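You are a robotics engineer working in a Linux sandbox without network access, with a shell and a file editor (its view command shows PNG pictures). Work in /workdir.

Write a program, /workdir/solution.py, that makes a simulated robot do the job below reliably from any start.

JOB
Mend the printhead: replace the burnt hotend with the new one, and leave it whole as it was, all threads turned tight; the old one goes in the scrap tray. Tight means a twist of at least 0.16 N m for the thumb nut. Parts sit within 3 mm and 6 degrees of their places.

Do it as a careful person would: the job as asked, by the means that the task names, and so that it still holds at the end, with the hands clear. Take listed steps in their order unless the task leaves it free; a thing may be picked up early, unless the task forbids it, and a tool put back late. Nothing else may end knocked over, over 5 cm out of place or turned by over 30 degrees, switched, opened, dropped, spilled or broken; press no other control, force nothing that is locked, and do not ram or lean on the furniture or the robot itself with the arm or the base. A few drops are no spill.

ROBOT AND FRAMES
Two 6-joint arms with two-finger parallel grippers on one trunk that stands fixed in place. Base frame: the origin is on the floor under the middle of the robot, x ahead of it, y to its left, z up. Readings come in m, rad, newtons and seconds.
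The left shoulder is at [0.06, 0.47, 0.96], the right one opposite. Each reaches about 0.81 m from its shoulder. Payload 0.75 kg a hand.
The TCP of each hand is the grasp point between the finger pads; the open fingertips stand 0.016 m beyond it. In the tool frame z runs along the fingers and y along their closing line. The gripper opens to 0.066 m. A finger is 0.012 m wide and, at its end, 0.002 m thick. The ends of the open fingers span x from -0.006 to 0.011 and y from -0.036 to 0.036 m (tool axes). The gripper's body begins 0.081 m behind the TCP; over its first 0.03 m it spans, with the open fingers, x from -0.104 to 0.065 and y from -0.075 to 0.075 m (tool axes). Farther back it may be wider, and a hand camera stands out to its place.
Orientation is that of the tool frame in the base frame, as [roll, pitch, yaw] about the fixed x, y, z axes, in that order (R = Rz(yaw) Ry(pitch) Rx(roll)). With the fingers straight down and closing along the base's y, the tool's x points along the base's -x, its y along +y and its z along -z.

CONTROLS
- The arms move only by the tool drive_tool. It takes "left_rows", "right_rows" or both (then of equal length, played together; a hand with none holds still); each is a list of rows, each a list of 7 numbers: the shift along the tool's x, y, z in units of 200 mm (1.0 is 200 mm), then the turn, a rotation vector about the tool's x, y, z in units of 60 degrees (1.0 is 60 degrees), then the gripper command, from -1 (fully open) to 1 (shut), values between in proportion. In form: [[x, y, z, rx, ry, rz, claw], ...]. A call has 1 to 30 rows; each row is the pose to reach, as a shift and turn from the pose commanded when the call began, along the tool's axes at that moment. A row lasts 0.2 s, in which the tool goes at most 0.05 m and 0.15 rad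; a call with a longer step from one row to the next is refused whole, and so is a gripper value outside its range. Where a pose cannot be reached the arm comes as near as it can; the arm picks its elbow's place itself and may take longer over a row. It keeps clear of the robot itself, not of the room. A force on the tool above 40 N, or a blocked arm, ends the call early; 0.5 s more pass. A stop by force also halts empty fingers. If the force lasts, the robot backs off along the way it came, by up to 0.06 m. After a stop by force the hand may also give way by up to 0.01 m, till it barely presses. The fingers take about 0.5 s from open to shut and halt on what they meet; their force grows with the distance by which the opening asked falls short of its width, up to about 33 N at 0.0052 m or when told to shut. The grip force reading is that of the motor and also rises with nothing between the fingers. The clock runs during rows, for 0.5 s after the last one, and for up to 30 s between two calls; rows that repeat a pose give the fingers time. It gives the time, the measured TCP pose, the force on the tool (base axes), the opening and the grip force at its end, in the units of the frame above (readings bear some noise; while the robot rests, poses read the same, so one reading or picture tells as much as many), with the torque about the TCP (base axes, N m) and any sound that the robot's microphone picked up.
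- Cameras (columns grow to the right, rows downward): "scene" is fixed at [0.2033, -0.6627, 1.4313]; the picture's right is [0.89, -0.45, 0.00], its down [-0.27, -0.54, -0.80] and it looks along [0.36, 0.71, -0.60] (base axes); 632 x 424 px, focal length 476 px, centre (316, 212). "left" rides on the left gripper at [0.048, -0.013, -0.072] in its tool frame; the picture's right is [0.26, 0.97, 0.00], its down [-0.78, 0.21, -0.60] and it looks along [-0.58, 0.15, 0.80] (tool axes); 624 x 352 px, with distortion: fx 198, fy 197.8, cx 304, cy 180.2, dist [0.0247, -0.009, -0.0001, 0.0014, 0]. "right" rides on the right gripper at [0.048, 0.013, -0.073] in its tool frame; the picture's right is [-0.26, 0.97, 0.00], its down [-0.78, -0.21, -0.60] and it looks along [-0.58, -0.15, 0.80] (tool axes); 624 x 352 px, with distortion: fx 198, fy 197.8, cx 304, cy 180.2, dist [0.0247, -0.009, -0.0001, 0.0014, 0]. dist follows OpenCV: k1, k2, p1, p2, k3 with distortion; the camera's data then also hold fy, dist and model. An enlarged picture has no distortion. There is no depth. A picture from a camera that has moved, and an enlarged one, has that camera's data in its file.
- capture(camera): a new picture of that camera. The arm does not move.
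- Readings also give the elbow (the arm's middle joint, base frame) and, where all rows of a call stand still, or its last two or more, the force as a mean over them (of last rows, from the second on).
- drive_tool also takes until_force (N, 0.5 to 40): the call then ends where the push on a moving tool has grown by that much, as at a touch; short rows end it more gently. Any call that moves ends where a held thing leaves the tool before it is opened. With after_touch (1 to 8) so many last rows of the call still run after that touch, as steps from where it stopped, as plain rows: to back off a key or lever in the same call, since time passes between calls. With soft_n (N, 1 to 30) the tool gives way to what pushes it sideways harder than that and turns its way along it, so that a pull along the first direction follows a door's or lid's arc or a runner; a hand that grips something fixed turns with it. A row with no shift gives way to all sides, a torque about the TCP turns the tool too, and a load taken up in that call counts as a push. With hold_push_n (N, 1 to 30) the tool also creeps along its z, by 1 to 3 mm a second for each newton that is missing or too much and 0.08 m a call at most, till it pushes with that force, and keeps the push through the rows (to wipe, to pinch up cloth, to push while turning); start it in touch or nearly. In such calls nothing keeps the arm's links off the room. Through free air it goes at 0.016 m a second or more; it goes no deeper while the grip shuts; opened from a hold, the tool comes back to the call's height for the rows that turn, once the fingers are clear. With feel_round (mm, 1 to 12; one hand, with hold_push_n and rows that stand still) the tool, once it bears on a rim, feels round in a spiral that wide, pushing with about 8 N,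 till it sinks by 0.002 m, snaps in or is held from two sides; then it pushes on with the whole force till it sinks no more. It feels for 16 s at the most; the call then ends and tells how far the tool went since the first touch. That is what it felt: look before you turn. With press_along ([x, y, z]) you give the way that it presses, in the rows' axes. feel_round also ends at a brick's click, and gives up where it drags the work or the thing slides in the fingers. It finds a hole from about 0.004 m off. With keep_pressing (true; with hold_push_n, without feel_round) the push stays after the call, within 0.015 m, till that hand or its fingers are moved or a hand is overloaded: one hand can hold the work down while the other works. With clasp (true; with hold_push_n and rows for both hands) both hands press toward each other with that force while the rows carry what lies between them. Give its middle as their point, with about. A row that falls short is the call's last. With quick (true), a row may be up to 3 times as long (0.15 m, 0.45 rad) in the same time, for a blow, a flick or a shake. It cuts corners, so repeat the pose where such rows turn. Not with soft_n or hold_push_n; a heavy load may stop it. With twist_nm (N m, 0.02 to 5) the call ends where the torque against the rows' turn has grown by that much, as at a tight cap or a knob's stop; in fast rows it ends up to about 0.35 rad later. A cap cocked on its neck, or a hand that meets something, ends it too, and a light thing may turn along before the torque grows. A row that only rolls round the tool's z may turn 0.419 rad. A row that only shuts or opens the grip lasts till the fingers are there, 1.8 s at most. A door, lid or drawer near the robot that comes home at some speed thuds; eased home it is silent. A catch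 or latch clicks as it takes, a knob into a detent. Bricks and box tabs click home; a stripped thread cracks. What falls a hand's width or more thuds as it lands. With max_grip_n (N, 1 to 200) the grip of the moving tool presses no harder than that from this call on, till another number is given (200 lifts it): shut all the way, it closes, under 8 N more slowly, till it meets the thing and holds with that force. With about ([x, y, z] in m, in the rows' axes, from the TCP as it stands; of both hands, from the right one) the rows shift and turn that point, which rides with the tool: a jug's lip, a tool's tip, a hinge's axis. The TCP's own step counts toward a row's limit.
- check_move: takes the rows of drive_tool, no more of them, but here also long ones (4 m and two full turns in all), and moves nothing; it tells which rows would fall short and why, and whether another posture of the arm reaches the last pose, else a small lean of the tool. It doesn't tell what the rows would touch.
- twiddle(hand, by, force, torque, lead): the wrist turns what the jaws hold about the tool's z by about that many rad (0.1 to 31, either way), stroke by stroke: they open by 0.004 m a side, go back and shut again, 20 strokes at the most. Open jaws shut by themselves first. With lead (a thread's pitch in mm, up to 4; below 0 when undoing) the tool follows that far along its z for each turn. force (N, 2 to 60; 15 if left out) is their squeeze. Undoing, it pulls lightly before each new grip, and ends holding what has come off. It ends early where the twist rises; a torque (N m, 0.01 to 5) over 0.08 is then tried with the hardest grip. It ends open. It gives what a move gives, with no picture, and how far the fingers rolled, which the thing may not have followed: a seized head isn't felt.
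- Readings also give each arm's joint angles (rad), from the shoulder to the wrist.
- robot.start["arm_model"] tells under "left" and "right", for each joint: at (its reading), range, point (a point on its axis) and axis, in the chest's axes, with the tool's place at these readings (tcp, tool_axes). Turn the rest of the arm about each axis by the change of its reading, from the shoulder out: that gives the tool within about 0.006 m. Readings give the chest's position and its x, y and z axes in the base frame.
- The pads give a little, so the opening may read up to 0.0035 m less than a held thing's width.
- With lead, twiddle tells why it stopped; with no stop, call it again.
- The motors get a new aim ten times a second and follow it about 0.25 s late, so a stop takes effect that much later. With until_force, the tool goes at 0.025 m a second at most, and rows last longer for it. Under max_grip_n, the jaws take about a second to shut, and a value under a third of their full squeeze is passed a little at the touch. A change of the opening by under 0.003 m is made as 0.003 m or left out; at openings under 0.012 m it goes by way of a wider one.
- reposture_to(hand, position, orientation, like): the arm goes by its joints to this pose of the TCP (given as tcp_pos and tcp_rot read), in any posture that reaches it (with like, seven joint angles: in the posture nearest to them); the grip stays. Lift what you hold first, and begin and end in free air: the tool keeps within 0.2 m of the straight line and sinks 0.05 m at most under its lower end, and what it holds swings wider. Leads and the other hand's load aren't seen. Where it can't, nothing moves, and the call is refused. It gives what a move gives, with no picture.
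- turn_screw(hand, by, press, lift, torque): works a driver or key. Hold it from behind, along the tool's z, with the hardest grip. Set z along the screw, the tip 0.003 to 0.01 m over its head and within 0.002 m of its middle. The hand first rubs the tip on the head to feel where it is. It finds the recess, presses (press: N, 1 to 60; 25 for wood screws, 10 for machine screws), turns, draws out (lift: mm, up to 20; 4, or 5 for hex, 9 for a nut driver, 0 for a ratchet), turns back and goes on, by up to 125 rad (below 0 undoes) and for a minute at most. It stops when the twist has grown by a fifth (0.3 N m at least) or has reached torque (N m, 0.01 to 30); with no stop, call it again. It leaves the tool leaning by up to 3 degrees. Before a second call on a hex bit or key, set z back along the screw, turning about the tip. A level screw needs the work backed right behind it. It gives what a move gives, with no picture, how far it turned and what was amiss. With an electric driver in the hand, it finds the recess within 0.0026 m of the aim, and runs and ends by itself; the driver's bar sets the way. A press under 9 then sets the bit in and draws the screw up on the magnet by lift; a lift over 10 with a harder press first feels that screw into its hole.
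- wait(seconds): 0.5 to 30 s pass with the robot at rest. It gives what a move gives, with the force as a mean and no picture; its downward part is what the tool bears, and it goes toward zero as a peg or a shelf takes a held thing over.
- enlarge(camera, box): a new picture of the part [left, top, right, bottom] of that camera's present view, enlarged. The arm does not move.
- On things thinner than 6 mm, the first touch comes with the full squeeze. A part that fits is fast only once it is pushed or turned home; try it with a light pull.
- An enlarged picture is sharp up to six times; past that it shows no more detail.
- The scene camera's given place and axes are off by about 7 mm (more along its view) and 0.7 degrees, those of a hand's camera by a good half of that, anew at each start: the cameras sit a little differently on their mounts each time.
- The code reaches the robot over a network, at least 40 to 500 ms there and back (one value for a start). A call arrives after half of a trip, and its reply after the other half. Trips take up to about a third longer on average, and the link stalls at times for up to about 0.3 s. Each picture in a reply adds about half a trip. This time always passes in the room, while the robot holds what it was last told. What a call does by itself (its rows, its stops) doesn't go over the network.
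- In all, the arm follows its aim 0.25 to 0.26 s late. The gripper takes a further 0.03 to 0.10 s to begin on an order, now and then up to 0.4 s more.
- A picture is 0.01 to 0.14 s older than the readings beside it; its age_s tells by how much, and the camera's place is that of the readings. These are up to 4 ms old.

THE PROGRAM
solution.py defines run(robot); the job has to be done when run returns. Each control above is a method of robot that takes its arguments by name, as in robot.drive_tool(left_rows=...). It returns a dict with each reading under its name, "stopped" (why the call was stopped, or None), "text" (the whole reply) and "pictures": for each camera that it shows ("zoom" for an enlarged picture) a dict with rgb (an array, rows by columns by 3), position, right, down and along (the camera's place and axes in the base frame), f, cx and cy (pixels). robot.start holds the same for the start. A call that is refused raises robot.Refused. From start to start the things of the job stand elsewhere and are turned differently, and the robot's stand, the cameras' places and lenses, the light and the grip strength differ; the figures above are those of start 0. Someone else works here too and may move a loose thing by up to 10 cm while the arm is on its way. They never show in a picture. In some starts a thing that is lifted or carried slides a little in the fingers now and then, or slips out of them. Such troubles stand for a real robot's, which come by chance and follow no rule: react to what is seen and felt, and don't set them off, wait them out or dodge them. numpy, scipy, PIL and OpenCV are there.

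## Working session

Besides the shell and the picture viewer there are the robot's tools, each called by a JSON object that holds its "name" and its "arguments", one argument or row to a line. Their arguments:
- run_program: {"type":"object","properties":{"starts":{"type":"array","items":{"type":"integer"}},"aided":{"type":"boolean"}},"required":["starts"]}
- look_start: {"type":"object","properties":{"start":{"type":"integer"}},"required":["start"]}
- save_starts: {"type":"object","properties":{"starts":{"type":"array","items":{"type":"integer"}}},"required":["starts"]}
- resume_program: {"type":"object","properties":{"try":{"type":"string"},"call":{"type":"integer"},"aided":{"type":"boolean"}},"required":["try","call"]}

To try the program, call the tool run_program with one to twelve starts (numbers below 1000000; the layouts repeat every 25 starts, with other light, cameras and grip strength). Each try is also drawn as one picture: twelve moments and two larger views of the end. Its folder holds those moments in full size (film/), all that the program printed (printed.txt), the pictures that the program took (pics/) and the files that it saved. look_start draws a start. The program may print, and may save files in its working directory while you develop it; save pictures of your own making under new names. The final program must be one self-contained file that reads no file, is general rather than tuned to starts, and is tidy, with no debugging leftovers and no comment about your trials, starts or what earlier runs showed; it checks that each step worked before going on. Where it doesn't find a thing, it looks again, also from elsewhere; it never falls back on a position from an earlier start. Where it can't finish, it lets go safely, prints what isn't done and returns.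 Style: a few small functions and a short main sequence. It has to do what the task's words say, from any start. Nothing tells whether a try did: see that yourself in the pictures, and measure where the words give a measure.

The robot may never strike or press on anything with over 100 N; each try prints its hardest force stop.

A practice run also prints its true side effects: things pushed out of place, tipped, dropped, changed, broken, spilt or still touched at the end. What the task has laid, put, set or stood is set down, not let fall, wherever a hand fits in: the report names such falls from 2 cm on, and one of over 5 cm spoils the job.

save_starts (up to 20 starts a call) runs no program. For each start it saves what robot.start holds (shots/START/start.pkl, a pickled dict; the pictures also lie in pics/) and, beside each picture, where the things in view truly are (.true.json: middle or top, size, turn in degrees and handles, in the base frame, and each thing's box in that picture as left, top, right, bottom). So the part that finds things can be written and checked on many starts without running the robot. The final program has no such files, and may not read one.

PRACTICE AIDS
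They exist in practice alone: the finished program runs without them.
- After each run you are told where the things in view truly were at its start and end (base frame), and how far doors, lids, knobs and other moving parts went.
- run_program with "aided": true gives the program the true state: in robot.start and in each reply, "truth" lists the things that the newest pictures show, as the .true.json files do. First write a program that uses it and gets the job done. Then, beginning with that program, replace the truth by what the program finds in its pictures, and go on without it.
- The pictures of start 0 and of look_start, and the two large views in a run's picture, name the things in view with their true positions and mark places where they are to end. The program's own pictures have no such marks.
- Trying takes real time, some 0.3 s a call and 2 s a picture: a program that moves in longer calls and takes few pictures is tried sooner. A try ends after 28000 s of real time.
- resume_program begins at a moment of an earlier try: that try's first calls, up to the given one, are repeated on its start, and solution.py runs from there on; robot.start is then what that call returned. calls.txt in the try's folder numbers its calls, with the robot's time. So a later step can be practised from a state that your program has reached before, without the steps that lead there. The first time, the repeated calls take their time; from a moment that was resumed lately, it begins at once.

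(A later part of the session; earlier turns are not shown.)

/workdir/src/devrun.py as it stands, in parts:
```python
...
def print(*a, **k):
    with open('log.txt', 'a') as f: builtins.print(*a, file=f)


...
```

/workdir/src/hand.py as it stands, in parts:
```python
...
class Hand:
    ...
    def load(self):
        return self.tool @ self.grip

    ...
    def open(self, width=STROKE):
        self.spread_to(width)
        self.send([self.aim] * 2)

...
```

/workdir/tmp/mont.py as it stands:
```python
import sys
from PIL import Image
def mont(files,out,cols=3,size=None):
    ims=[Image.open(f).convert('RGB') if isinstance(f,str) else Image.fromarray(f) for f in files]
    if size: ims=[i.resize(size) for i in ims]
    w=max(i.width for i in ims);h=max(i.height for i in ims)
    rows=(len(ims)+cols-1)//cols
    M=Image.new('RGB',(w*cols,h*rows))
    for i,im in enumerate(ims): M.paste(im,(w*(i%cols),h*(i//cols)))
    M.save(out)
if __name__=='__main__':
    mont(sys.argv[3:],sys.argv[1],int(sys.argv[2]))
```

```bash
cd /workdir/runs; grep -v "^  match\|^  load\|^> sight" 023_start1/log.txt | cut -c1-170 | sed -n '/=== 9/,$p'
```

```text
=== 9 put_on new hotend
> pick_up call 212 t=439.2 left new hotend
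> set_down call 227 t=466.7 left
> pick_up call 233 t=478.7 left new hotend
> seat call 246 t=502.2 left new hotend
    on stand [-1.2  -3.88 69.87  0.01  0.18 -0.31] F [-2.5, 1.1, -1.9]
    on stand [ 0.58 -1.05 16.83  0.12 -0.26  0.41] F [7.9, -0.8, -0.9]
    on stand [-0.33  0.07  8.81  0.39  0.11 -0.1 ] F [1.1, -0.1, -1.0]
  inspect 265 new hotend 0.90 [-0.07 -0.1  -0.63  0.5   0.52  0.21]
    new hotend at [561.28 353.55 771.84] -92.4 | true ([0.561, 0.355, 0.772], 92.0, 90)
== checkpoint 10 call 265 time 529.3
=== 10 put_on air duct
> pick_up call 265 t=529.3 left air duct
> seat call 273 t=541.4 left air duct
    on stand [ 0.93  0.56 74.36 -0.16 -0.49 -0.07] F [-2.2, -0.1, -2.0]
    on stand [-0.54 -0.73 12.65 -0.09 -0.36  0.06] F [-2.7, 0.4, 0.1]
    on stand [-1.57  0.25  8.3   0.07 -0.02  0.1 ] F [2.1, 0.3, 8.2]
    on stand [-0.82 -0.96 13.79 -0.42 -0.23  0.27] F [1.3, -0.3, -1.1]
    on stand [ 0.08  0.03 10.81 -0.13 -0.07  0.24] F [2.6, -1.2, 0.0]
    on stand [ 0.12 -0.36  2.52 -0.17 -0.26 -0.2 ] F [-4.5, 1.0, -1.5]
  # 300 drive_tool None ['heard: snap']
Trying again: the stand is not where it was.
> recover call 304 t=583.6 left
> recover call 307 t=588.5 right
  survey 311 stand [array([547., 299., 796.]), array([574., 298., 796.])]
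  recognise 312 stand [547. 299. 796.] True
  inspect 314 air duct 0.98 [-0.08 -1.    0.36 -0.08 -0.12 -0.72]
    air duct at [562.92 391.69 775.87] -92.9 | true ([0.562, 0.387, 0.776], -92.0, 0)
== checkpoint 11 call 314 time 602.2
=== 11 put_on clamp plate
> pick_up call 314 t=602.2 left clamp plate
> seat call 326 t=621.9 left clamp plate
    on stand [-1.21 -0.84 45.14 -0.4   0.35  0.03] F [1.8, 0.2, -1.6]
    on stand [-0.24 -0.84 43.8  -0.22  0.05  0.1 ] F [8.2, -1.5, 0.3]
    on stand [-0.03 -0.4  37.8   0.12 -0.08  0.08] F [-4.2, 0.8, -3.1]
  inspect 345 clamp plate 1.00 [ 0.33 -0.16 -0.12 -0.2   0.19 -0.09]
    clamp plate at [561.21 353.46 788.01] -92.2 | true ([0.561, 0.348, 0.788], -92.0, 0)
== checkpoint 12 call 345 time 647.7
=== 12 put_on fan
> pick_up call 345 t=647.7 left fan
> seat call 354 t=661.9 left fan
    on stand [-0.06 -1.05 39.84 -0.24 -0.   -0.29] F [3.1, -0.6, 0.3]
    on stand [-0.12 -0.65 37.48 -0.3  -0.02 -0.08] F [-2.0, -0.1, -1.0]
    on stand [-0.32 -0.25 28.04 -0.    0.03  0.18] F [-2.5, 0.3, -1.6]
  inspect 371 fan 0.91 [ 0.12  0.48 -0.08 -0.58  0.2   0.08]
    fan at [561.22 353.62 799.52] -92.3 | true ([0.561, 0.348, 0.799], -92.0, 0)
== checkpoint 13 call 371 time 685.7
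=== 13 put_on fan guard
> pick_up call 371 t=685.7 left fan guard
> seat call 383 t=704.8 left fan guard
    on stand [-3.06 -1.47 26.68 -0.17  0.21  0.56] F [-1.0, -0.8, -0.3]
    on stand [-0.72  0.3  21.82  0.14  0.02 -0.24] F [3.1, -0.5, -0.9]
    on stand [-0.69  0.85 17.28  0.5   0.15  0.04] F [2.7, -0.5, 2.9]
    on stand [-1.19 -0.61 23.08  0.17  0.26  0.06] F [-4.5, 1.0, -2.5]
    on stand [-0.5   0.02 22.55 -0.01  0.12  0.08] F [-1.3, 0.1, -1.3]
    on stand [-0.47 -0.27 13.24  0.04  0.01  0.01] F [-5.4, 0.1, -1.9]
  inspect 416 fan guard 1.00 [-0.08  0.48 -0.15 -0.15 -0.07  0.02]
    fan guard at [561.31 353.89 811.03] -92.3 | true ([0.561, 0.348, 0.811], -92.0, 0)
== checkpoint 14 call 416 time 750.6
=== 14 tighten thumb nut
> pick_up call 416 t=750.6 left thumb nut
> seat call 425 t=765.1 left thumb nut
    on stand [ 1.81 -0.41 18.7   0.   -0.11 -0.  ] F [3.2, -1.2, 0.9]
    on stand [ 0.23 -1.47 13.41 -0.31 -0.04 -0.31] F [-8.6, 2.4, -2.0]
    on stand [-2.1   0.46  9.74  0.28 -1.5   0.09] F [4.0, -1.0, 5.9]
    on stand [-2.04 -0.94 12.75 -0.16 -2.98  0.1 ] F [7.1, -2.5, -1.0]
    on stand [-1.18 -0.67 13.42 -0.19 -1.17  0.18] F [3.9, -1.0, 0.0]
    on stand [-0.61  0.94  9.42  0.28 -0.42 -0.25] F [-1.4, -0.1, 3.3]
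    on stand [-0.58  0.5  13.25 -0.07 -0.95 -0.16] F [9.7, -3.9, -0.2]
    on stand [-0.98 -0.34 13.26 -0.4  -0.44 -0.11] F [-1.8, 0.0, -1.4]
    on stand [ 0.05  0.49  9.23  0.34 -0.19  0.12] F [-9.8, 3.1, -2.0]
    on stand [-0.26 -0.16 16.81  0.4  -0.42  0.2 ] F [1.9, 0.0, -1.2]
    on stand [-1.    0.5  15.93  0.16 -0.51 -0.02] F [4.4, -1.5, -0.4]
    on stand [-2.08  1.    9.67  0.37 -0.06 -0.2 ] F [-0.7, 0.7, 4.8]
    on stand [-2.3   0.54 18.35  0.39 -0.4  -0.13] F [4.0, -0.8, -1.2]
    on stand [-0.45  0.22 15.18  0.07 -0.05 -0.1 ] F [1.5, -1.1, -0.5]
    on stand [-0.27 -0.14  4.51 -0.16  0.1   0.07] F [4.7, -2.8, -0.3]
  inspect 498 thumb nut 0.98 [ 0.17 -0.17  5.58  0.38  0.52 -0.03]
> do_up call 498 t=855.1 left thumb nut
  # 527 drive_tool stopped in row 15 (left hand): the torque grew by the amount asked; the commanded pose is now the measured one ['stopped in row 15 (left hand): the tor
> wring call 527 t=945.3 left thumb nut
    wring True [-0.03, -0.03, 0.03, 0.02, -0.04, 0.0, -0.01, -0.01, 0.01, 0.01, 0.22, 0.28]
  inspect 542 thumb nut 0.99 [ 0.15 -0.04  0.65  0.15  0.52  0.02]
    thumb nut at [578.89 333.11 821.53] -93.4 | true ([0.578, 0.326, 0.821], -90.0, 0)
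== checkpoint 15 call 542 time 967.5
=== 15 tighten thumb nut
> pick_up call 542 t=967.5 left thumb nut
> seat call 555 t=989.2 left thumb nut
    on stand [-4.98 -1.29 18.87 -0.35 -0.12  0.61] F [1.7, -0.1, -0.5]
    on stand [-1.99 -1.44 12.7  -0.57  0.2   0.22] F [-3.2, 1.1, -1.3]
    on stand [ 0.37  0.34  6.18  0.1  -0.32  0.11] F [2.4, -1.0, 0.0]
  inspect 574 thumb nut 0.98 [0.11 0.06 4.69 0.19 0.42 0.04]
> do_up call 574 t=1012.6 left thumb nut
  # 602 drive_tool stopped in row 14 (left hand): the torque grew by the amount asked; the commanded pose is now the measured one ['stopped in row 14 (left hand): the tor
> wring call 602 t=1102.3 left thumb nut
    wring True [0.0, -0.04, -0.04, -0.06, -0.03, 0.04, 0.0, -0.07, 0.0, 0.02, 0.25, 0.28]
  inspect 617 thumb nut 0.98 [ 0.16  0.1   0.9  -0.17  0.19 -0.04]
    thumb nut at [539.94 375.69 821.52] -92.7 | true ([0.538, 0.372, 0.821], -85.0, 0)
== checkpoint 16 call 617 time 1124.9
```

```bash
cd /workdir/runs; sed -n '/=== 9/,$p' 023_start4/log.txt | cut -c1-170 | head -90
```

```text
=== 9 put_on new hotend
> pick_up call 224 t=490.6 left new hotend
  match 226 new hotend 0.93 [ 0.2   1.74 -0.08] [-0.01 -0.03 -0.35] f=778
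  match 228 new hotend 0.91 [-0.16  0.03  0.11] [ 0.02  0.01 -0.05] f=780
  load 240 new hotend 0.86 [-0.03  0.21  0.49] [-0.09  0.12  0.18] open 0.0493
> set_down call 240 t=526.2 left
  load 242 new hotend 0.93 [-0.01 -0.02  0.13] [0.1  0.33 0.04] open 0.0493
  match 246 new hotend 0.91 [ 0.11 -0.06 -0.01] [-0.03  0.04  0.16] f=795
> pick_up call 246 t=539.1 left new hotend
  match 249 new hotend 0.89 [-0.58  0.66 -0.56] [0.24 0.04 0.45] f=622
  match 251 new hotend 0.86 [-0.13  0.1  -0.04] [ 0.06 -0.03  0.09] f=561
  load 263 new hotend 0.85 [-1.19  0.09 -2.03] [ 0.26 -0.68  0.  ] open 0.0227
> seat call 263 t=572.0 left new hotend
> sight call 264 t=576.4 left
  load 265 new hotend 0.94 [ 0.31 -0.   -0.31] [0.04 0.19 0.03] open 0.0227
  match 266 stand 0.95 [ 0.47 -1.56  0.87] [-0.16 -0.15  0.03] f=351
    on stand [ 0.64 -2.07 81.93  0.81 -0.81  0.12] F [-0.2, -0.4, 0.8]
> sight call 267 t=580.6 left
  load 268 new hotend 0.92 [ 0.03 -0.03 -0.02] [-0.01  0.06  0.  ] open 0.0227
  match 269 stand 0.92 [ 0.15  0.02 -0.16] [-0.06  0.01  0.06] f=266
    on stand [-2.6  -3.86 13.93 -0.48  0.24  0.27] F [-3.8, 2.3, -4.3]
> sight call 275 t=593.8 left
  load 276 new hotend 0.94 [ 0.16 -0.2  -0.19] [ 0.28  0.13 -0.05] open 0.0227
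  match 277 stand 0.94 [-0.06 -0.03  0.1 ] [-0.07 -0.02  0.05] f=250
    on stand [ 0.15  0.25  7.78  0.41 -0.18 -0.02] F [2.5, -1.2, -2.3]
  match 281 stand 0.88 [ 0.2  -0.21  0.04] [ 0.   -0.01 -0.04] f=329
  inspect 282 new hotend 0.95 [-0.02  0.37 -0.18  0.14  0.78 -1.1 ]
    new hotend at [459.44 290.79 771.84] -81.1 | true ([0.455, 0.3, 0.772], 102.0, 90)
== checkpoint 10 call 282 time 600.8
=== 10 put_on air duct
> pick_up call 282 t=600.8 left air duct
  match 284 air duct 0.99 [ 0.23 -0.52  0.59] [-0.06 -0.09 -0.01] f=850
  match 286 air duct 0.98 [ 0.04  0.03 -0.12] [-0.02 -0.03  0.  ] f=790
  load 294 air duct 0.99 [-0.18  0.04  1.01] [-0.14  0.23 -0.14] open 0.0514
> seat call 294 t=621.1 left air duct
> sight call 295 t=624.5 left
  load 296 air duct 1.00 [-0.04  0.05  0.01] [-0.2  -0.02 -0.05] open 0.0514
  match 297 stand 0.93 [-0.62  0.03  0.03] [ 0.02  0.11 -0.11] f=429
    on stand [-1.42  0.63 76.35  0.53 -0.06  0.17] F [5.2, -2.2, -0.5]
> sight call 298 t=628.8 left
  load 299 air duct 0.87 [-0.42 -0.14  0.93] [-0.25  0.16 -0.05] open 0.0514
  match 300 stand 0.90 [-0.41  0.01 -0.38] [-0.01  0.08  0.03] f=347
    on stand [ 2.27  0.44 11.97 -0.01 -0.31  0.01] F [4.1, -2.0, -0.9]
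> sight call 306 t=642.0 left
  load 307 air duct 0.96 [ 0.16  0.12 -0.29] [-0.09  0.03 -0.09] open 0.0514
  match 308 stand 0.92 [-0.   -0.18  0.01] [0.04 0.07 0.05] f=351
    on stand [-0.06  0.16  7.79  0.47 -0.24 -0.06] F [-6.0, 2.7, 6.2]
> sight call 309 t=645.1 left
  load 310 air duct 0.95 [ 0.09  0.07 -0.21] [-0.1  -0.05 -0.06] open 0.0514
  match 311 stand 0.87 [-0.18  0.09  0.06] [ 0.07  0.05 -0.08] f=364
    on stand [-1.5  -1.87 16.84  0.12 -0.    0.08] F [2.5, -0.2, 0.2]
> sight call 312 t=648.8 left
  load 313 air duct 0.98 [ 0.1   0.02 -0.18] [ 0.07 -0.01 -0.01] open 0.0514
  match 314 stand 0.92 [-0.01 -0.06 -0.14] [ 0.05  0.04 -0.02] f=355
    on stand [-0.63 -1.48 11.32 -0.05 -0.04 -0.12] F [1.5, -1.6, -1.3]
> sight call 320 t=661.9 left
  load 321 air duct 0.92 [-0.25 -0.06  0.49] [-0.23  0.01 -0.05] open 0.0514
  match 322 stand 0.93 [-0.18  0.06 -0.06] [0.05 0.08 0.01] f=334
    on stand [-0.35 -0.29  1.4   0.   -0.11  0.29] F [0.4, -0.5, -3.0]
  # 325 drive_tool None ['heard: snap']
The air duct was not heard to snap in.
  match 334 stand 1.00 [-1.05  0.32 -0.61] [0.03 0.15 0.45] f=395
  inspect 335 air duct 0.98 [ 0.01 -0.2   1.69  0.36 -0.43  0.01]
Trying again: the air duct does not sit in its place.
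> recover call 335 t=682.7 left
> recover call 338 t=688.9 right
> pick_up call 340 t=692.3 left air duct
  match 342 stand 0.92 [-0.66  0.3  -0.05] [ 0.01  0.15 -0.06] f=390
  match 344 stand 0.87 [-0.36  0.14 -0.02] [ 0.07  0.04 -0.04] f=358
  # 348 drive_tool None ['heard: pop']
  match 349 stand 0.89 [-2.06  0.75 -0.03] [0.1  0.19 0.58] f=357
  load 350 air duct 0.96 [ 0.8  -0.15  2.11] [ 0.19  0.12 -0.32] open 0.0508
> seat call 350 t=706.4 left air duct
> sight call 351 t=711.0 left
  load 352 air duct 1.00 [-0.08  0.04  0.51] [-0.04  0.21 -0.09] open 0.0508
  match 353 stand 0.91 [-0.28 -0.25  0.3 ] [-0.06 -0.01 -0.02] f=431
    on stand [-1.64 -2.55 68.81 -0.74  0.31  0.25] F [-1.3, 0.4, -2.2]
> sight call 354 t=715.2 left
  load 355 air duct 0.99 [-0.04  0.02  0.11] [-0.11  0.   -0.06] open 0.0508
  match 356 stand 0.90 [-0.65  0.19 -0.08] [0.06 0.11 0.04] f=360
    on stand [ 0.56  1.33 15.07  0.4  -0.26 -0.38] F [0.0, -0.5, -0.7]
> sight call 362 t=728.2 left
  load 363 air duct 0.98 [-0.01 -0.    0.06] [ 0.04  0.02 -0.  ] open 0.0508
  match 364 stand 0.88 [-0.31  0.18  0.03] [0.05 0.01 0.02] f=350
    on stand [ 0.31  0.63  6.94  0.48 -0.38 -0.09] F [-8.9, 3.0, 5.1]
> sight call 365 t=731.8 left
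  load 366 air duct 0.96 [-0.21 -0.04  0.37] [-0.26  0.03 -0.  ] open 0.0508
  match 367 stand 0.89 [-0.12 -0.09 -0.13] [ 0.02  0.01 -0.01] f=358
    on stand [ 0.87  0.35 14.8   0.32 -0.6  -0.01] F [1.4, -0.2, -0.4]
> sight call 368 t=734.9 left
```

```bash
cd /workdir/runs; sed -n '/sight call 368/,$p' 023_start4/log.txt | grep -v "^> sight" | cut -c1-190 | head -60; awk '$1>=320 && $1<=392' 023_start4/moves.txt | cut -c1-150 | tail -22
```

```text
  load 369 air duct 0.97 [-0.08 -0.02  0.2 ] [-0.11  0.05 -0.04] open 0.0508
  match 370 stand 0.90 [ 0.05 -0.05  0.12] [ 0.02 -0.03 -0.04] f=358
    on stand [ 0.03 -0.22 11.32 -0.1  -0.07  0.11] F [-4.9, 2.5, -1.4]
  load 377 air duct 0.95 [0.03 0.   0.06] [ 0.03  0.09 -0.04] open 0.0508
  match 378 stand 0.91 [-0.27  0.25 -0.22] [ 0.04  0.01 -0.02] f=349
    on stand [ 0.32  0.26  5.78  0.43 -0.24 -0.01] F [-3.8, 1.5, 4.6]
  load 380 air duct 0.91 [ 0.01  0.02 -0.17] [ 0.   -0.13  0.02] open 0.0508
  match 381 stand 0.90 [ 0.06 -0.12  0.12] [-0.   -0.03 -0.02] f=358
    on stand [ 0.51  0.04 13.97  0.51 -0.23 -0.01] F [-1.3, 0.8, -1.1]
  load 383 air duct 0.95 [-0.04 -0.02  0.1 ] [-0.02  0.03  0.03] open 0.0508
  match 384 stand 0.90 [-0.11 -0.08  0.07] [0.01 0.02 0.01] f=357
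    on stand [ 0.68 -0.87 11.5  -0.14 -0.07 -0.01] F [-4.3, 1.9, -0.7]
  load 391 air duct 0.95 [ 0.04 -0.02 -0.04] [ 0.11 -0.01 -0.01] open 0.0508
  match 392 stand 0.87 [-0.12  0.23 -0.03] [ 0.06  0.   -0.04] f=345
    on stand [ 2.94  1.53  7.72  0.76 -0.44 -0.12] F [-5.2, 1.5, 1.3]
  load 394 air duct 0.89 [ 0.07  0.11 -0.1 ] [-0.29  0.07 -0.1 ] open 0.0508
  match 395 stand 0.89 [-0.2  -0.07 -0.03] [ 0.04  0.01 -0.06] f=357
    on stand [ 3.27  0.1  16.34  0.47 -0.5   0.04] F [-2.6, -0.3, -0.9]
  load 397 air duct 0.92 [ 0.04  0.04 -0.08] [-0.11 -0.   -0.03] open 0.0508
  match 398 stand 0.89 [0.07 0.13 0.17] [0.01 0.   0.02] f=358
    on stand [ 1.01  0.17 13.72  0.14 -0.15 -0.04] F [-1.7, 1.3, -0.4]
  load 404 air duct 0.94 [-0.2  -0.15  0.39] [ 0.11 -0.    0.06] open 0.0508
  match 405 stand 0.90 [-0.27 -0.08 -0.08] [0.01 0.02 0.  ] f=345
    on stand [-0.31 -0.17  2.77  0.46 -0.26  0.17] F [-1.7, -0.6, -1.9]
  # 408 drive_tool None ['heard: snap']
  # 413 drive_tool stopped in row 6 (left hand): the force on the tool passed its limit at 44 N (the readings are from after the stop); the commanded pose is now the measured one ['stops so 
Trying again: stopped in row 6 (left hand): the force on the tool passed its limit at 44 N (the readings are from after the stop); the commanded pose is now the measured one.
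> recover call 413 t=800.6 left
> recover call 413 t=800.6 right
  # 414 drive_tool None ['stops so far: 1, the hardest at 44 N']
  # 415 drive_tool None ['stops so far: 1, the hardest at 44 N']
> seat call 415 t=803.1 left air duct
  # 416 drive_tool None ['stops so far: 1, the hardest at 44 N']
  load 417 air duct 0.94 [-9.2  -0.02 -1.81] [ -0.1  -24.02   0.53] open 0.0508
  match 418 stand 0.37 [-0.66  0.78 -1.82] [0.07 0.18 0.12] f=436
  match 418 stand 0.43 [-6.11  1.63 -1.44] [0.1  0.28 5.49] f=436
  match 418 stand 0.45 [-13.6   16.9   -1.84] [ 0.12  0.33 10.02] f=436
Trying again: the stand is not where it was.
> recover call 418 t=805.6 left
  # 419 drive_tool None ['stops so far: 1, the hardest at 44 N']
> recover call 419 t=811.5 right
  # 420 drive_tool None ['stops so far: 1, the hardest at 44 N']
  # 421 drive_tool None ['stops so far: 1, the hardest at 44 N']
  # 422 drive_tool None ['stops so far: 1, the hardest at 44 N']
  survey 423 stand [array([394., 318., 796.]), array([411., 354., 796.])]
  recognise 424 stand [394. 318. 796.] False
  recognise 425 stand [411. 354. 796.] False
  # 426 drive_tool None ['stops so far: 1, the hardest at 44 N']
  survey 427 stand [array([463., 375., 796.]), array([473., 415., 796.])]
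  recognise 428 stand [463. 375. 796.] False
  recognise 429 stand [473. 415. 796.] False
  # 430 drive_tool None ['stops so far: 1, the hardest at 44 N']
  survey 431 stand [array([514., 144., 796.]), array([536., 175., 796.])]
  recognise 432 stand [536. 175. 796.] False
  recognise 433 stand [514. 144. 796.] False
  # 434 drive_tool None ['heard: pop', 'stops so far: 1, the hardest at 44 N']
  survey 435 stand [array([601., 172., 796.])]
  recognise 436 stand [601. 172. 796.] False
  # 437 drive_tool None ['stops so far: 1, the hardest at 44 N']
  survey 438 stand [array([599., 159., 796.])]
357 l 1 1 go [ 0 18 -5  0  0  0] short [ 0  2  2  1  1 -2] mm [ 1.3 -0.2  1.1] sag [  1 -17   7   3  -7  -1] play [ 2 18  8  5  9  3]
358 l 1 1 go [1 2 2 0 0 0] short [ 1  1 -2 -2  1  0] mm [-0.3  0.2 -0. ] sag [  1 -16   7   3  -7  -1] play [ 2 18  8  5  9  3]
359 l 1 1 go [ 0  1 -1  0  0  0] short [ 0  1 -2  0  5  0] mm [ 0.4 -0.2 -0. ] sag [  1 -16   7   3  -7  -1] play [ 2 18  7  5  9  3]
360 l 1 1 go [ 0 -1  2  0  0  0] short [-1  6 -8 -1  8  0] mm [-0.8 -0.2  0.6] sag [  1 -15   6   3  -7  -1] play [ 2 19  8  5  9  3]
361 l 1 1 go [-1  3 -3  0  0  0] short [-1  1 -2  1  1  0] mm [-0.2 -0.3  0.2] sag [  1 -13   3   3  -7  -1] play [ 2 17  5  5  9  3]
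362 l 4 0 go [ 0 18 -3 -2 -9  5] short [ 1 12 -1 -2 -1  3] mm [ 1.5 -0.3  4.7] sag [  1 -12   2   3  -7  -1] play [ 2 17  6  5  9  3]
365 l 1 0 go [  0 -17  -4   0  21   0] short [ 0 -1  4 -3  0 -1] mm [ 1.1 -1.   0.3] sag [  1 -12   2   3  -7  -1] play [ 2 17  6  5  9  3]
368 l 1 1 go [ 2 11 -6 -8  5  8] short [ 0 -2  4  1 -2 -1] mm [ 0.8 -0.2  0. ] sag [  1 -12   2   3  -7  -1] play [ 2 17  6  5  9  3]
371 l 1 1 go [ 0  6  2  0 -9  0] short [0 1 5 0 6 0] mm [ 3.3 -1.1  1.4] sag [  1 -13   3   3  -8  -1] play [ 2 17  5  4  8  2]
372 l 1 1 go [ 0 -2  9  0  0  0] short [ 1 -1 -1 -3  5  3] mm [ 0.5 -0.3 -0.4] sag [  1 -13   5   3  -5  -1] play [ 2 17  6  4  6  2]
373 l 1 1 go [ 0  2 -5  0 11  0] short [ 2  1 -4 -2  1  3] mm [-1.1  0.7 -0.3] sag [  1 -13   5   3  -5  -1] play [ 2 17  6  4  6  2]
374 l 1 1 go [ 1  1 -4  0  0  0] short [-1 -1  1 -1  0 -1] mm [-0.1 -0.8 -0.1] sag [  1 -13   4   3  -5  -1] play [ 2 18  7  4  6  2]
375 l 1 1 go [ 2 -1  1 -9  0  0] short [ 1  1 -3  0  1  2] mm [-0.3  0.7 -0.1] sag [  1 -13   4   3  -5  -1] play [ 1 17  7  4  6  2]
376 l 4 0 go [  1  15   0   0 -15   7] short [-1  9 -1  3  0 -1] mm [ 1.3 -0.2  3.7] sag [  1 -12   3   3  -5  -1] play [ 2 17  6  4  6  2]
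379 l 1 0 go [  0 -17  -4   0  21   0] short [ 0  0  1 -2  2 -1] mm [ 0.9 -0.4  0.2] sag [  1 -12   3   3  -5  -1] play [ 2 17  6  4  6  2]
382 l 1 1 go [ 0 11 -9  1  8 -1] short [ 0 -2  4 -2 -4 -1] mm [ 0.2 -0.3  0.1] sag [  1 -12   3   3  -5  -1] play [ 2 17  6  4  6  2]
385 l 1 1 go [-1  7  0  0 -9  0] short [ 1  1  5 -2  5  3] mm [ 3.  -1.1  1.4] sag [  1 -13   4   2  -7  -2] play [ 2 17  5  4  5  3]
386 l 1 1 go [ 0 -1  8  0  0  0] short [ 0  0 -3 -1  6 -1] mm [-0.  -0.3 -0.5] sag [  2 -13   4   2  -5  -2] play [ 2 17  5  4  4  3]
387 l 1 1 go [-1  2 -6  0 10  0] short [ 1  0 -4 -2  1  3] mm [-1.3  0.4 -0.8] sag [  2 -13   3   2  -5  -2] play [ 2 17  4  4  4  3]
388 l 1 1 go [ 3  0 -3 -8  0  0] short [ 1  0 -2  1  1  3] mm [-0.5  0.8 -0.3] sag [  2 -13   2   2  -5  -2] play [ 1 17  5  4  4  3]
389 l 1 1 go [ 1  0 -2  0  0 10] short [ 0  1  3 -4  3  5] mm [ 1.8 -1.3  1.2] sag [  2 -13   1   3  -5  -2] play [ 2 17  6  4  4  3]
390 l 4 0 go [  0  16   5  -3 -12   5] short [-2 12  3  0 -2  1] mm [ 2.5 -1.7  5.5] sag [  3 -13   2   3  -5   0] play [ 2 17  5  4  4  4]
```

```bash
cd /workdir/runs; grep -v "^  match\|^  load\|^> sight" 023_start8/log.txt | cut -c1-170 | sed -n '/=== 9/,$p' | head -120
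```

```text
=== 9 put_on new hotend
> pick_up call 246 t=485.7 left new hotend
> set_down call 259 t=509.0 left
> pick_up call 265 t=521.8 left new hotend
> seat call 278 t=544.2 left new hotend
    on stand [-0.97 -0.98 72.32 -0.36  0.15  0.1 ] F [8.1, -1.2, -0.4]
    on stand [ 0.22 -0.46 17.19  0.23  0.1  -0.39] F [11.1, -1.6, 0.0]
    on stand [-0.64 -0.25  5.62  0.03  0.35  0.03] F [-3.2, 0.8, -2.6]
  inspect 297 new hotend 0.92 [ 0.11  0.15 -0.79  0.61  0.47  0.  ]
    new hotend at [594.56 379.14 771.88] -70.1 | true ([0.589, 0.392, 0.772], 114.0, 90)
== checkpoint 10 call 297 time 571.1
=== 10 put_on air duct
> pick_up call 297 t=571.1 left air duct
> seat call 309 t=588.7 left air duct
    on stand [-4.15  1.62 74.72 -0.04  0.76  0.1 ] F [-4.9, 0.9, -1.5]
    on stand [ 1.15  1.5  11.87  0.3   0.11 -0.13] F [3.6, -0.4, -0.6]
    on stand [-0.98  2.77  9.06  0.51  0.16  0.09] F [7.8, -0.7, 7.3]
    on stand [-2.38  1.95 15.81  0.32  0.58  0.12] F [-1.2, 0.5, -1.8]
    on stand [-1.57  0.04 11.8  -0.21  0.48 -0.14] F [-6.7, 0.9, -1.5]
    on stand [-0.03  0.25  1.83 -0.1   0.18  0.21] F [-2.7, -0.4, 1.3]
  # 341 drive_tool None ['heard: snap']
  inspect 346 air duct 0.94 [ 0.12  0.06  1.14  0.33 -0.18 -0.03]
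    air duct at [581.99 415.82 775.54] -70.3 | true ([0.578, 0.423, 0.776], -69.0, 0)
== checkpoint 11 call 346 time 638.8
=== 11 put_on clamp plate
> pick_up call 346 t=638.8 left clamp plate
> seat call 356 t=653.2 left clamp plate
    on stand [-0.12 -1.46 50.25 -0.35  0.09  0.03] F [-5.0, 0.3, -2.5]
    on stand [-0.15  0.54 41.55 -0.47  0.29 -0.02] F [1.9, -0.9, -2.7]
    on stand [ 0.05 -0.02 36.02 -0.23  0.12 -0.19] F [-0.3, 0.1, -1.5]
  inspect 375 clamp plate 1.00 [ 0.13  0.46  0.08 -0.38  0.37 -0.04]
    clamp plate at [595.08 379.24 788.02] -70.3 | true ([0.592, 0.386, 0.788], -69.0, 0)
== checkpoint 12 call 375 time 679.4
=== 12 put_on fan
> pick_up call 375 t=679.4 left fan
> seat call 387 t=696.9 left fan
    on stand [-3.7   1.94 41.58 -0.21  0.49  0.54] F [-4.6, 0.4, -1.7]
    on stand [ 0.71  3.01 40.61  0.64  0.01 -0.25] F [-1.3, 0.4, -0.1]
    on stand [ 0.17  0.29 28.38  0.07  0.19 -0.17] F [-0.3, -0.8, 0.4]
  inspect 406 fan 0.88 [ 0.22  0.34 -0.03 -0.68 -0.06  0.22]
    fan at [595.23 379.26 799.52] -70.2 | true ([0.592, 0.386, 0.799], -69.0, 0)
== checkpoint 13 call 406 time 720.2
=== 13 put_on fan guard
> pick_up call 406 t=720.2 left fan guard
> seat call 415 t=733.7 left fan guard
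    on stand [-2.49  1.92 26.84  0.04  0.1   0.35] F [-8.6, 1.7, -1.9]
    on stand [-0.82  0.74 19.51 -0.15  0.52 -0.06] F [-4.1, 1.0, -0.5]
    on stand [ 0.54  2.44 17.61  0.44 -0.11 -0.01] F [10.6, -2.4, 7.4]
    on stand [ 0.81  4.82 26.    0.44  0.16 -0.04] F [9.8, -2.4, 0.5]
    on stand [-0.05  1.29 21.46 -0.16  0.23  0.07] F [-5.2, 1.3, -2.6]
    on stand [ 0.05  0.38 16.08 -0.01  0.03  0.06] F [-11.2, 1.3, -3.2]
    on stand [-0.47  1.66 24.08 -0.04  0.36  0.01] F [-1.8, 0.3, -1.5]
    on stand [ 0.08  1.41 24.   -0.04  0.18  0.07] F [-6.7, 1.5, -1.6]
    on stand [ 0.53  2.32 17.66  0.2  -0.2   0.28] F [-5.3, 2.4, 0.8]
    on stand [ 0.48  3.71 25.28  0.13  0.07  0.32] F [9.7, -1.1, 0.9]
    on stand [-0.67  0.31 20.88 -0.39  0.37  0.1 ] F [-4.6, 0.2, -3.1]
    on stand [-0.28  0.21 14.   -0.02 -0.01  0.11] F [4.9, -1.6, -0.2]
  inspect 476 fan guard 1.00 [ 0.17  0.51 -0.02 -0.05 -0.25 -0.06]
    fan guard at [595.68 379.25 811.02] -70.2 | true ([0.592, 0.386, 0.811], -69.0, 0)
== checkpoint 14 call 476 time 803.9
=== 14 tighten thumb nut
> pick_up call 476 t=803.9 left thumb nut
> seat call 489 t=823.8 left thumb nut
  # 490 drive_tool stopped in row 6 (left hand): the held thing left the tool; the commanded pose is now the measured one ['stopped in row 6 (left hand): the held thing l
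Trying again: stopped in row 6 (left hand): the held thing left the tool; the commanded pose is now the measured one.
> recover call 490 t=826.7 left
> recover call 492 t=830.6 right
  inspect 496 thumb nut 0.38 None
  survey 498 thumb nut []
  survey 500 thumb nut []
  survey 502 thumb nut []
  survey 504 thumb nut []
  survey 506 thumb nut []
  survey 508 thumb nut [array([398., 368., 749.])]
  recognise 509 thumb nut [398. 368. 749.] True
> pick_up call 509 t=858.5 left thumb nut
Trying again: the thumb nut is not where it was.
> recover call 511 t=863.3 left
> recover call 514 t=869.9 right
  survey 518 thumb nut [array([395., 367., 749.])]
  recognise 519 thumb nut [395. 367. 749.] False
  survey 521 thumb nut []
  survey 523 thumb nut []
  survey 525 thumb nut []
  survey 527 thumb nut []
  survey 529 thumb nut [array([394., 368., 749.])]
  recognise 530 thumb nut [394. 368. 749.] False
  survey 532 thumb nut [array([394., 368., 749.])]
  recognise 533 thumb nut [394. 368. 749.] False
  survey 535 thumb nut [array([395., 370., 749.])]
  recognise 536 thumb nut [395. 370. 749.] False
  survey 538 thumb nut []
  survey 540 thumb nut [array([396., 368., 749.])]
  recognise 541 thumb nut [396. 368. 749.] False
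  survey 543 thumb nut [array([396., 364., 749.])]
  recognise 544 thumb nut [396. 364. 749.] False
  survey 546 thumb nut [array([400., 363., 749.])]
  recognise 547 thumb nut [400. 363. 749.] False
  survey 549 thumb nut []
  survey 551 thumb nut [array([394., 364., 749.])]
  recognise 552 thumb nut [394. 364. 749.] False
  survey 554 thumb nut []
Trying again: the thumb nut is nowhere to be seen.
> recover call 554 t=932.0 left
> recover call 556 t=934.5 right
  survey 560 thumb nut [array([395., 367., 749.])]
  recognise 561 thumb nut [395. 367. 749.] False
  survey 563 thumb nut []
  survey 565 thumb nut []
  survey 567 thumb nut []
  survey 569 thumb nut []
  survey 571 thumb nut [array([393., 368., 749.])]
  recognise 572 thumb nut [393. 368. 749.] False
  survey 574 thumb nut [array([394., 368., 749.])]
  recognise 575 thumb nut [394. 368. 749.] False
  survey 577 thumb nut [array([395., 370., 749.])]
  recognise 578 thumb nut [395. 370. 749.] False
  survey 580 thumb nut []
  survey 582 thumb nut [array([396., 368., 749.])]
  recognise 583 thumb nut [396. 368. 749.] False
```

```bash
cd /workdir/runs/023_start8; sed -n '/=== 14/,/survey/p' log.txt | cut -c1-200;  python3 -c "
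import pickle,numpy as np
np.set_printoptions(precision=3,suppress=True,linewidth=200)
L=pickle.load(open('log.pkl','rb'))
for n,name,k,r in L:
    if n in (486,487,488,490,491):
        print(n,name,{a:b for a,b in k.items() if 'rows' not in a}); 
        if n in(490,): print(np.array(k['left_rows'])[:,:3]*200)
        if name!='enlarge':print('   ',r['time'],r['left_tcp_pos'],r['left_tcp_rot'],r['left_wrist_force'],r['left_opening'],r['left_grip_force'],[l for l in r['text'].split('\n') if 'heard' in l])
    if n in (489,496,498,509): print(n,[(t['name'],t.get('centre'),t.get('tilt')) for t in r.get('truth',[]) if 'nut' in t['name']])
"; grep "thumb nut at" log.txt; cd ../../tmp; python3 sf.py 023_start8 2 489 496 509 511
```

```text
=== 14 tighten thumb nut
> pick_up call 476 t=803.9 left thumb nut
  match 478 thumb nut 0.99 [ 0.42 -0.97  0.33] [-0.04 -0.08 -0.01] f=891
  match 480 thumb nut 0.99 [ 0.3  -0.53  0.67] [-0.03 -0.1   0.04] f=891
  load 489 thumb nut 1.00 [-0.4  -0.07 -0.08] [-0.02  0.19  0.  ] open 0.0224
> seat call 489 t=823.8 left thumb nut
  # 490 drive_tool stopped in row 6 (left hand): the held thing left the tool; the commanded pose is now the measured one ['stopped in row 6 (left hand): the held thing left the tool; the commanded po
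Trying again: stopped in row 6 (left hand): the held thing left the tool; the commanded pose is now the measured one.
> recover call 490 t=826.7 left
> recover call 492 t=830.6 right
  inspect 496 thumb nut 0.38 None
  survey 498 thumb nut []
486 drive_tool {}
    819.6 [0.451, 0.3567, 0.7614] [3.14, 0.026, -1.147] [5.5, -1.5, -2.2] 0.0479 0.1 []
487 drive_tool {'max_grip_n': 15}
    821.9 [0.4502, 0.3564, 0.7612] [3.138, 0.026, -1.154] [-1.3, -0.6, 0.3] 0.0224 12.5 []
488 drive_tool {}
    823.8 [0.4511, 0.3562, 0.773] [3.141, 0.021, -1.163] [3.8, -1.2, -1.2] 0.0224 12.8 []
489 [('thumb nut', [0.45, 0.356, 0.758], 0), ('thumb nut', [0.489, 0.327, 0.746], 0)]
490 drive_tool {}
[[   3.107   -4.761  -10.942]
 [   2.96    -4.725  -13.887]
 [   5.83   -27.206  -10.721]
 [  13.983  -54.175  -23.599]
 [  21.847  -81.288  -49.035]
 [  29.877 -108.235  -68.467]
 [  38.259 -134.911  -72.639]
 [  46.663 -161.464  -74.931]
 [  46.663 -161.464  -74.931]
 [  46.663 -161.464  -74.931]
 [  49.453 -162.442  -84.58 ]]
    826.7 [0.5495, 0.3688, 0.837] [3.135, 0.043, -1.203] [-1.5, 2.0, -0.3] 0.0 7.3 []
491 drive_tool {}
    828.8 [0.5478, 0.3692, 0.8818] [3.135, 0.044, -1.21] [4.5, -0.6, -0.6] 0.0 7.6 []
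496 [('thumb nut', [0.392, 0.37, 0.752], 90), ('thumb nut', [0.489, 0.327, 0.746], 0)]
498 [('thumb nut', [0.392, 0.37, 0.752], 90), ('thumb nut', [0.489, 0.327, 0.746], 0)]
509 [('thumb nut', [0.392, 0.37, 0.752], 90), ('thumb nut', [0.489, 0.327, 0.746], 0)]
    thumb nut at [450.81 352.32 746.5 ] -65.4 | true ([0.448, 0.356, 0.746], -34.0, 0)
    thumb nut at [491.36 321.95 746.5 ] -66.2 | true ([0.489, 0.327, 0.746], -44.0, 0)
```

View /workdir/tmp/a.png

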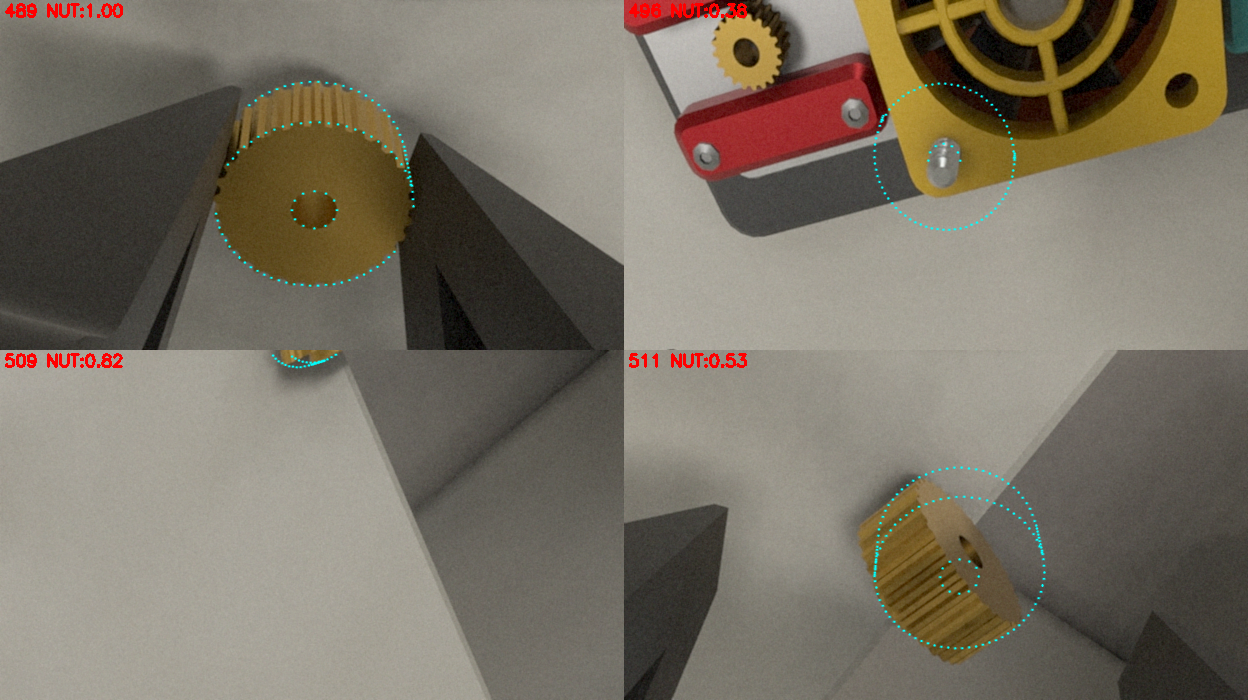

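```bash
cd /workdir/runs; for r in 023_*; do echo $r $(ls $r/pics/*.png | wc -l); stat -c '%y %n' $r/solution.py $r/state_1.pkl $r/log.txt $r/film.png; done; cd 023_start4; python3 -c "
import pickle,numpy as np
L=pickle.load(open('log.pkl','rb'))
for n,name,k,r in L:
    if (322<=n<=335 or 405<=n<=417) and name!='enlarge':
        print(n,len(k['left_rows']),r['left_tcp_pos'],r['left_tcp_rot'],r['left_wrist_force'],r['left_opening'],[l for l in r['text'].split('\n') if 'heard' in l])
    if n in (322,335,405,417,418): print('   ',n,[(t['name'],t.get('centre'),t.get('tilt')) for t in r.get('truth',[]) if 'duct' in t['name'] or 'stand' in t['name']])
"; cd ../023_start1;  python3 -c "
import pickle,numpy as np
L=pickle.load(open('log.pkl','rb'))
for n,name,k,r in L:
    if (296<=n<=304) and name!='enlarge':
        print(n,len(k['left_rows']),r['left_tcp_pos'],r['left_tcp_rot'],r['left_wrist_force'],r['left_opening'],[l for l in r['text'].split('\n') if 'heard' in l])
"; grep -B5 "Trying again: the stand" log.txt
```

```text
023_start1 199
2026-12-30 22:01:54.247123670 +0000 023_start1/solution.py
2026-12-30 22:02:58.202920014 +0000 023_start1/state_1.pkl
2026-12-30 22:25:07.220358511 +0000 023_start1/log.txt
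1970-01-01 00:00:00.000000000 +0000 023_start1/film.png
023_start4 144
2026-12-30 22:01:54.096392242 +0000 023_start4/solution.py
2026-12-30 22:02:56.039070977 +0000 023_start4/state_1.pkl
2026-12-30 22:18:30.626575771 +0000 023_start4/log.txt
1970-01-01 00:00:00.000000000 +0000 023_start4/film.png
023_start8 256
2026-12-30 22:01:53.555164435 +0000 023_start8/solution.py
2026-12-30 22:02:49.479842925 +0000 023_start8/state_1.pkl
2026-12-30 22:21:25.362583142 +0000 023_start8/log.txt
1970-01-01 00:00:00.000000000 +0000 023_start8/film.png
    322 [('print head stand', [0.457, 0.284, 0.782], 0), ('air duct', [0.449, 0.332, 0.777], 1)]
323 5 [0.4487, 0.3349, 0.7992] [3.141, 0.023, -1.449] [-0.2, 0.3, 3.8] 0.0514 []
324 6 [0.4482, 0.335, 0.7991] [3.141, 0.024, -1.447] [-1.4, 0.8, 13.8] 0.0514 []
325 2 [0.4476, 0.3352, 0.7982] [3.138, 0.025, -1.441] [-4.6, 0.5, -5.2] 0.0514 ['heard: snap']
326 6 [0.4478, 0.3355, 0.7981] [3.138, 0.025, -1.44] [7.7, -2.1, 24.5] 0.0514 []
327 2 [0.4477, 0.3353, 0.7981] [3.138, 0.025, -1.44] [-1.2, -0.9, -2.2] 0.0514 []
328 6 [0.4479, 0.3356, 0.798] [3.142, 0.024, -1.44] [9.5, -2.7, 33.3] 0.0514 []
329 2 [0.4477, 0.3353, 0.798] [3.14, 0.024, -1.44] [-3.8, 0.6, -1.8] 0.0514 []
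330 6 [0.4478, 0.3357, 0.7978] [-3.14, 0.024, -1.44] [9.7, -2.1, 38.3] 0.0514 []
331 2 [0.4476, 0.3353, 0.7978] [3.141, 0.026, -1.44] [-2.1, 0.9, -4.2] 0.0514 []
332 2 [0.4475, 0.3352, 0.798] [3.141, 0.026, -1.438] [-0.2, -0.3, -1.0] 0.0661 []
333 7 [0.4473, 0.337, 0.8397] [3.117, 0.026, -1.438] [2.0, -0.4, -0.6] 0.0661 []
    335 [('print head stand', [0.457, 0.284, 0.782], 0), ('air duct', [0.448, 0.332, 0.776], 0)]
    405 [('print head stand', [0.455, 0.284, 0.782], 0), ('air duct', [0.446, 0.332, 0.779], 1)]
406 5 [0.4458, 0.3362, 0.8011] [3.133, 0.033, -1.442] [2.9, -1.2, 2.7] 0.0508 []
407 6 [0.4454, 0.3364, 0.8008] [3.133, 0.033, -1.442] [5.2, -2.6, 14.9] 0.0508 []
408 2 [0.4452, 0.3364, 0.7997] [3.131, 0.031, -1.44] [-1.5, 0.0, -1.4] 0.0508 ['heard: snap']
409 6 [0.4452, 0.3368, 0.7997] [3.135, 0.028, -1.438] [10.5, -3.7, 24.7] 0.0508 []
410 2 [0.4451, 0.3366, 0.7996] [3.135, 0.026, -1.438] [2.7, -0.7, 0.5] 0.0508 []
411 6 [0.4452, 0.3369, 0.7997] [3.136, 0.025, -1.438] [12.2, -3.6, 29.7] 0.0508 []
412 2 [0.4451, 0.3367, 0.7996] [3.136, 0.023, -1.44] [4.1, -2.4, 2.5] 0.0508 []
413 6 [0.445, 0.3367, 0.7995] [3.14, 0.021, -1.442] [-0.4, -0.6, 3.0] 0.0508 []
296 8 [0.5622, 0.3912, 0.7992] [-3.138, -0.035, -1.59] [-4.5, 1.0, -1.5] 0.0512 []
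299 5 [0.5623, 0.3913, 0.7981] [-3.134, -0.033, -1.59] [-5.2, 0.6, 3.5] 0.0512 []
300 6 [0.5621, 0.3915, 0.7967] [-3.133, -0.035, -1.59] [12.4, -1.7, 18.0] 0.0512 ['heard: snap']
301 2 [0.5619, 0.3915, 0.7971] [-3.133, -0.035, -1.59] [0.8, -0.1, 0.1] 0.0512 []
302 2 [0.5621, 0.3909, 0.7972] [-3.133, -0.04, -1.59] [1.5, -1.0, -0.1] 0.0659 []
303 7 [0.5612, 0.3904, 0.8373] [3.131, -0.045, -1.587] [5.1, -1.4, -1.1] 0.0659 []
    on stand [ 0.12 -0.36  2.52 -0.17 -0.26 -0.2 ] F [-4.5, 1.0, -1.5]
  # 300 drive_tool None ['heard: snap']
  match 304 stand 0.00 [0. 0. 0.] [0. 0. 0.] f=395
  match 304 stand 0.00 [0. 0. 0.] [0. 0. 0.] f=395
  match 304 stand 0.00 [0. 0. 0.] [0. 0. 0.] f=395
Trying again: the stand is not where it was.Traceback (most recent call last):
  File "<string>", line 6, in <module>
    print(n,len(k['left_rows']),r['left_tcp_pos'],r['left_tcp_rot'],r['left_wrist_force'],r['left_opening'],[l for l in r['text'].split('\n') if 'heard' in l])
                ~^^^^^^^^^^^^^
KeyError: 'left_rows'
```

```bash
cd /workdir/runs; sed -n '1,/=== 9/p' 023_start8/log.txt | grep -v "^  load\|^== check" | cut -c1-150 | awk '!/match/ || $5<0.85 || /stand/' | head -120
```

```text
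=== 0 get_ready
  survey 4 scrap tray [array([ 652., -344.,  766.])]
  recognise 5 scrap tray [ 652. -344.  766.] True
  survey 14 stand [array([580., 328., 796.]), array([605., 339., 796.])]
  match 15 stand 0.96 [-0.   -0.02 -0.76] [1.59 1.07 0.02] f=291
  recognise 15 stand [580. 328. 796.] True
  match 17 stand 0.97 [-0.87  0.46  0.27] [ 0.1   0.13 -0.15] f=382
  match 19 stand 0.97 [0.95 0.2  0.37] [-0.08 -0.03  0.09] f=404
  survey 22 new hotend [array([389.,  90., 756.]), array([649.,  19., 764.])]
  recognise 23 new hotend [389.  90. 756.] False
  recognise 24 new hotend [649.  19. 764.] True
=== 1 take_off thumb nut
> pick_up call 24 t=49.9 left thumb nut
  match 26 stand 0.93 [ 0.27  1.06 -0.53] [ 0.14 -0.08 -0.21] f=293
  match 28 stand 0.95 [ 0.35 -0.11  0.02] [ 0.01 -0.08 -0.05] f=276
> undo call 35 t=76.5 left thumb nut
  match 61 stand 0.94 [-0.73  0.61 -0.09] [-0.04  0.14  0.12] f=277
> set_down call 62 t=152.3 left
    thumb nut at [450.81 352.32 746.5 ] -65.4 | true ([0.448, 0.356, 0.746], -34.0, 0)
=== 2 take_off thumb nut
> pick_up call 68 t=161.6 left thumb nut
  match 70 stand 0.97 [-0.19  0.72  0.12] [-0.03 -0.    0.11] f=384
  match 72 stand 0.94 [ 0.1   0.12 -0.07] [-0.02 -0.02  0.01] f=360
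> undo call 77 t=175.2 left thumb nut
  match 100 stand 0.96 [ 0.41  0.75 -0.1 ] [ 0.07 -0.02 -0.56] f=374
> set_down call 101 t=247.0 left
    thumb nut at [491.36 321.95 746.5 ] -66.2 | true ([0.489, 0.327, 0.746], -44.0, 0)
=== 3 take_off fan guard
> pick_up call 107 t=256.1 left fan guard
  match 109 stand 0.32 [5.49 0.9  2.35] [-0.09 -0.77  0.13] f=329
  match 109 stand 0.37 [ 3.87  6.36 -0.52] [ 0.05 -0.08 -2.17] f=329
  match 109 stand 0.44 [28.37 13.72  0.01] [ 0.   -0.06 13.44] f=329
Trying again: the stand is not where it was.
> recover call 109 t=258.6 left
> recover call 112 t=265.5 right
  survey 116 stand [array([602., 327., 796.]), array([627., 336., 796.])]
  match 117 stand 0.96 [ 0.11 -0.02 -0.38] [ 0.07  0.37 -0.02] f=310
  recognise 117 stand [602. 327. 796.] True
> pick_up call 117 t=272.5 left fan guard
  match 119 stand 0.94 [-1.21  1.6  -0.08] [ 0.11  0.07 -0.2 ] f=339
  match 121 stand 0.96 [-0.57  0.12 -0.47] [ 0.02  0.1  -0.01] f=307
  match 132 stand 0.88 [-0.37  0.21  0.71] [ 0.06 -0.07  0.11] f=339
> set_down call 133 t=302.3 left
    fan guard at [465.99 426.18 743.99] -68.6 | true ([0.462, 0.431, 0.744], -69.0, 0)
=== 4 take_off fan
> pick_up call 139 t=312.4 left fan
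  match 141 stand 0.93 [0.06 0.31 0.08] [-0.01 -0.13 -0.07] f=329
  match 143 stand 0.95 [ 0.02 -0.04  0.02] [ 0.   -0.06 -0.02] f=295
  match 151 stand 0.88 [0.2  0.27 0.06] [-0.02  0.03  0.02] f=344
> set_down call 152 t=330.8 left
    fan at [533.68 482.24 747.5 ] -68.4 | true ([0.53, 0.488, 0.747], -69.0, 0)
=== 5 take_off clamp plate
> pick_up call 158 t=340.7 left clamp plate
  match 160 stand 0.94 [-0.25  0.38  0.02] [-0.05  0.11 -0.11] f=328
  match 162 stand 0.95 [-0.27  0.   -0.1 ] [ 0.05  0.06 -0.08] f=263
  match 170 stand 0.89 [ 0.32 -0.04  0.17] [-0.01 -0.03  0.06] f=342
> set_down call 171 t=359.2 left
    clamp plate at [527.8  265.83 743.99] -68.6 | true ([0.526, 0.272, 0.744], -69.0, 0)
=== 6 take_off air duct
> pick_up call 177 t=368.7 left air duct
  match 179 stand 0.87 [0.73 0.67 0.2 ] [ 0.   -0.08 -0.14] f=391
  match 181 stand 0.88 [ 0.07  0.06 -0.16] [ 0.01 -0.   -0.02] f=351
  # 189 drive_tool None ['heard: pop']
  match 190 stand 0.87 [-0.88 -0.11 -0.13] [ 0.11  0.14 -0.19] f=351
> set_down call 191 t=389.2 left
    air duct at [447.05 486.98 755.51] -69.0 | true ([0.444, 0.493, 0.755], -69.0, 0)
=== 7 take_off burnt hotend
> pick_up call 197 t=399.7 left burnt hotend
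  match 199 stand 0.92 [-1.38 -0.2  -0.69] [-0.1   0.16 -0.01] f=328
  match 201 stand 0.89 [-0.3  -0.04 -0.6 ] [ 0.   -0.03 -0.02] f=244
  match 208 stand 0.90 [-0.06  0.07  0.03] [ 0.01 -0.09 -0.01] f=268
> set_down call 209 t=416.2 left
    burnt hotend at [474.81  63.6  759.84] -126.9 | true ([0.48, 0.076, 0.76], 77.0, 90)
=== 8 scrap burnt hotend
  survey 218 scrap tray [array([ 670., -361.,  766.])]
  recognise 219 scrap tray [ 670. -361.  766.] True
  survey 221 burnt hotend [array([376., 119., 756.]), array([428.,  30., 756.]), array([481.,  58., 764.])]
  recognise 222 burnt hotend [481.  58. 764.] True
> pick_up call 222 t=439.5 right burnt hotend
> set_down call 238 t=467.5 right
  match 245 scrap tray 0.56 [4.94 4.1  1.67] [-0.07 -0.37  0.53] f=337
    burnt hotend at [ 654.28 -356.    763.71] 111.8 | true ([0.65, -0.352, 0.764], -157.0, 90)
=== 9 put_on new hotend
```

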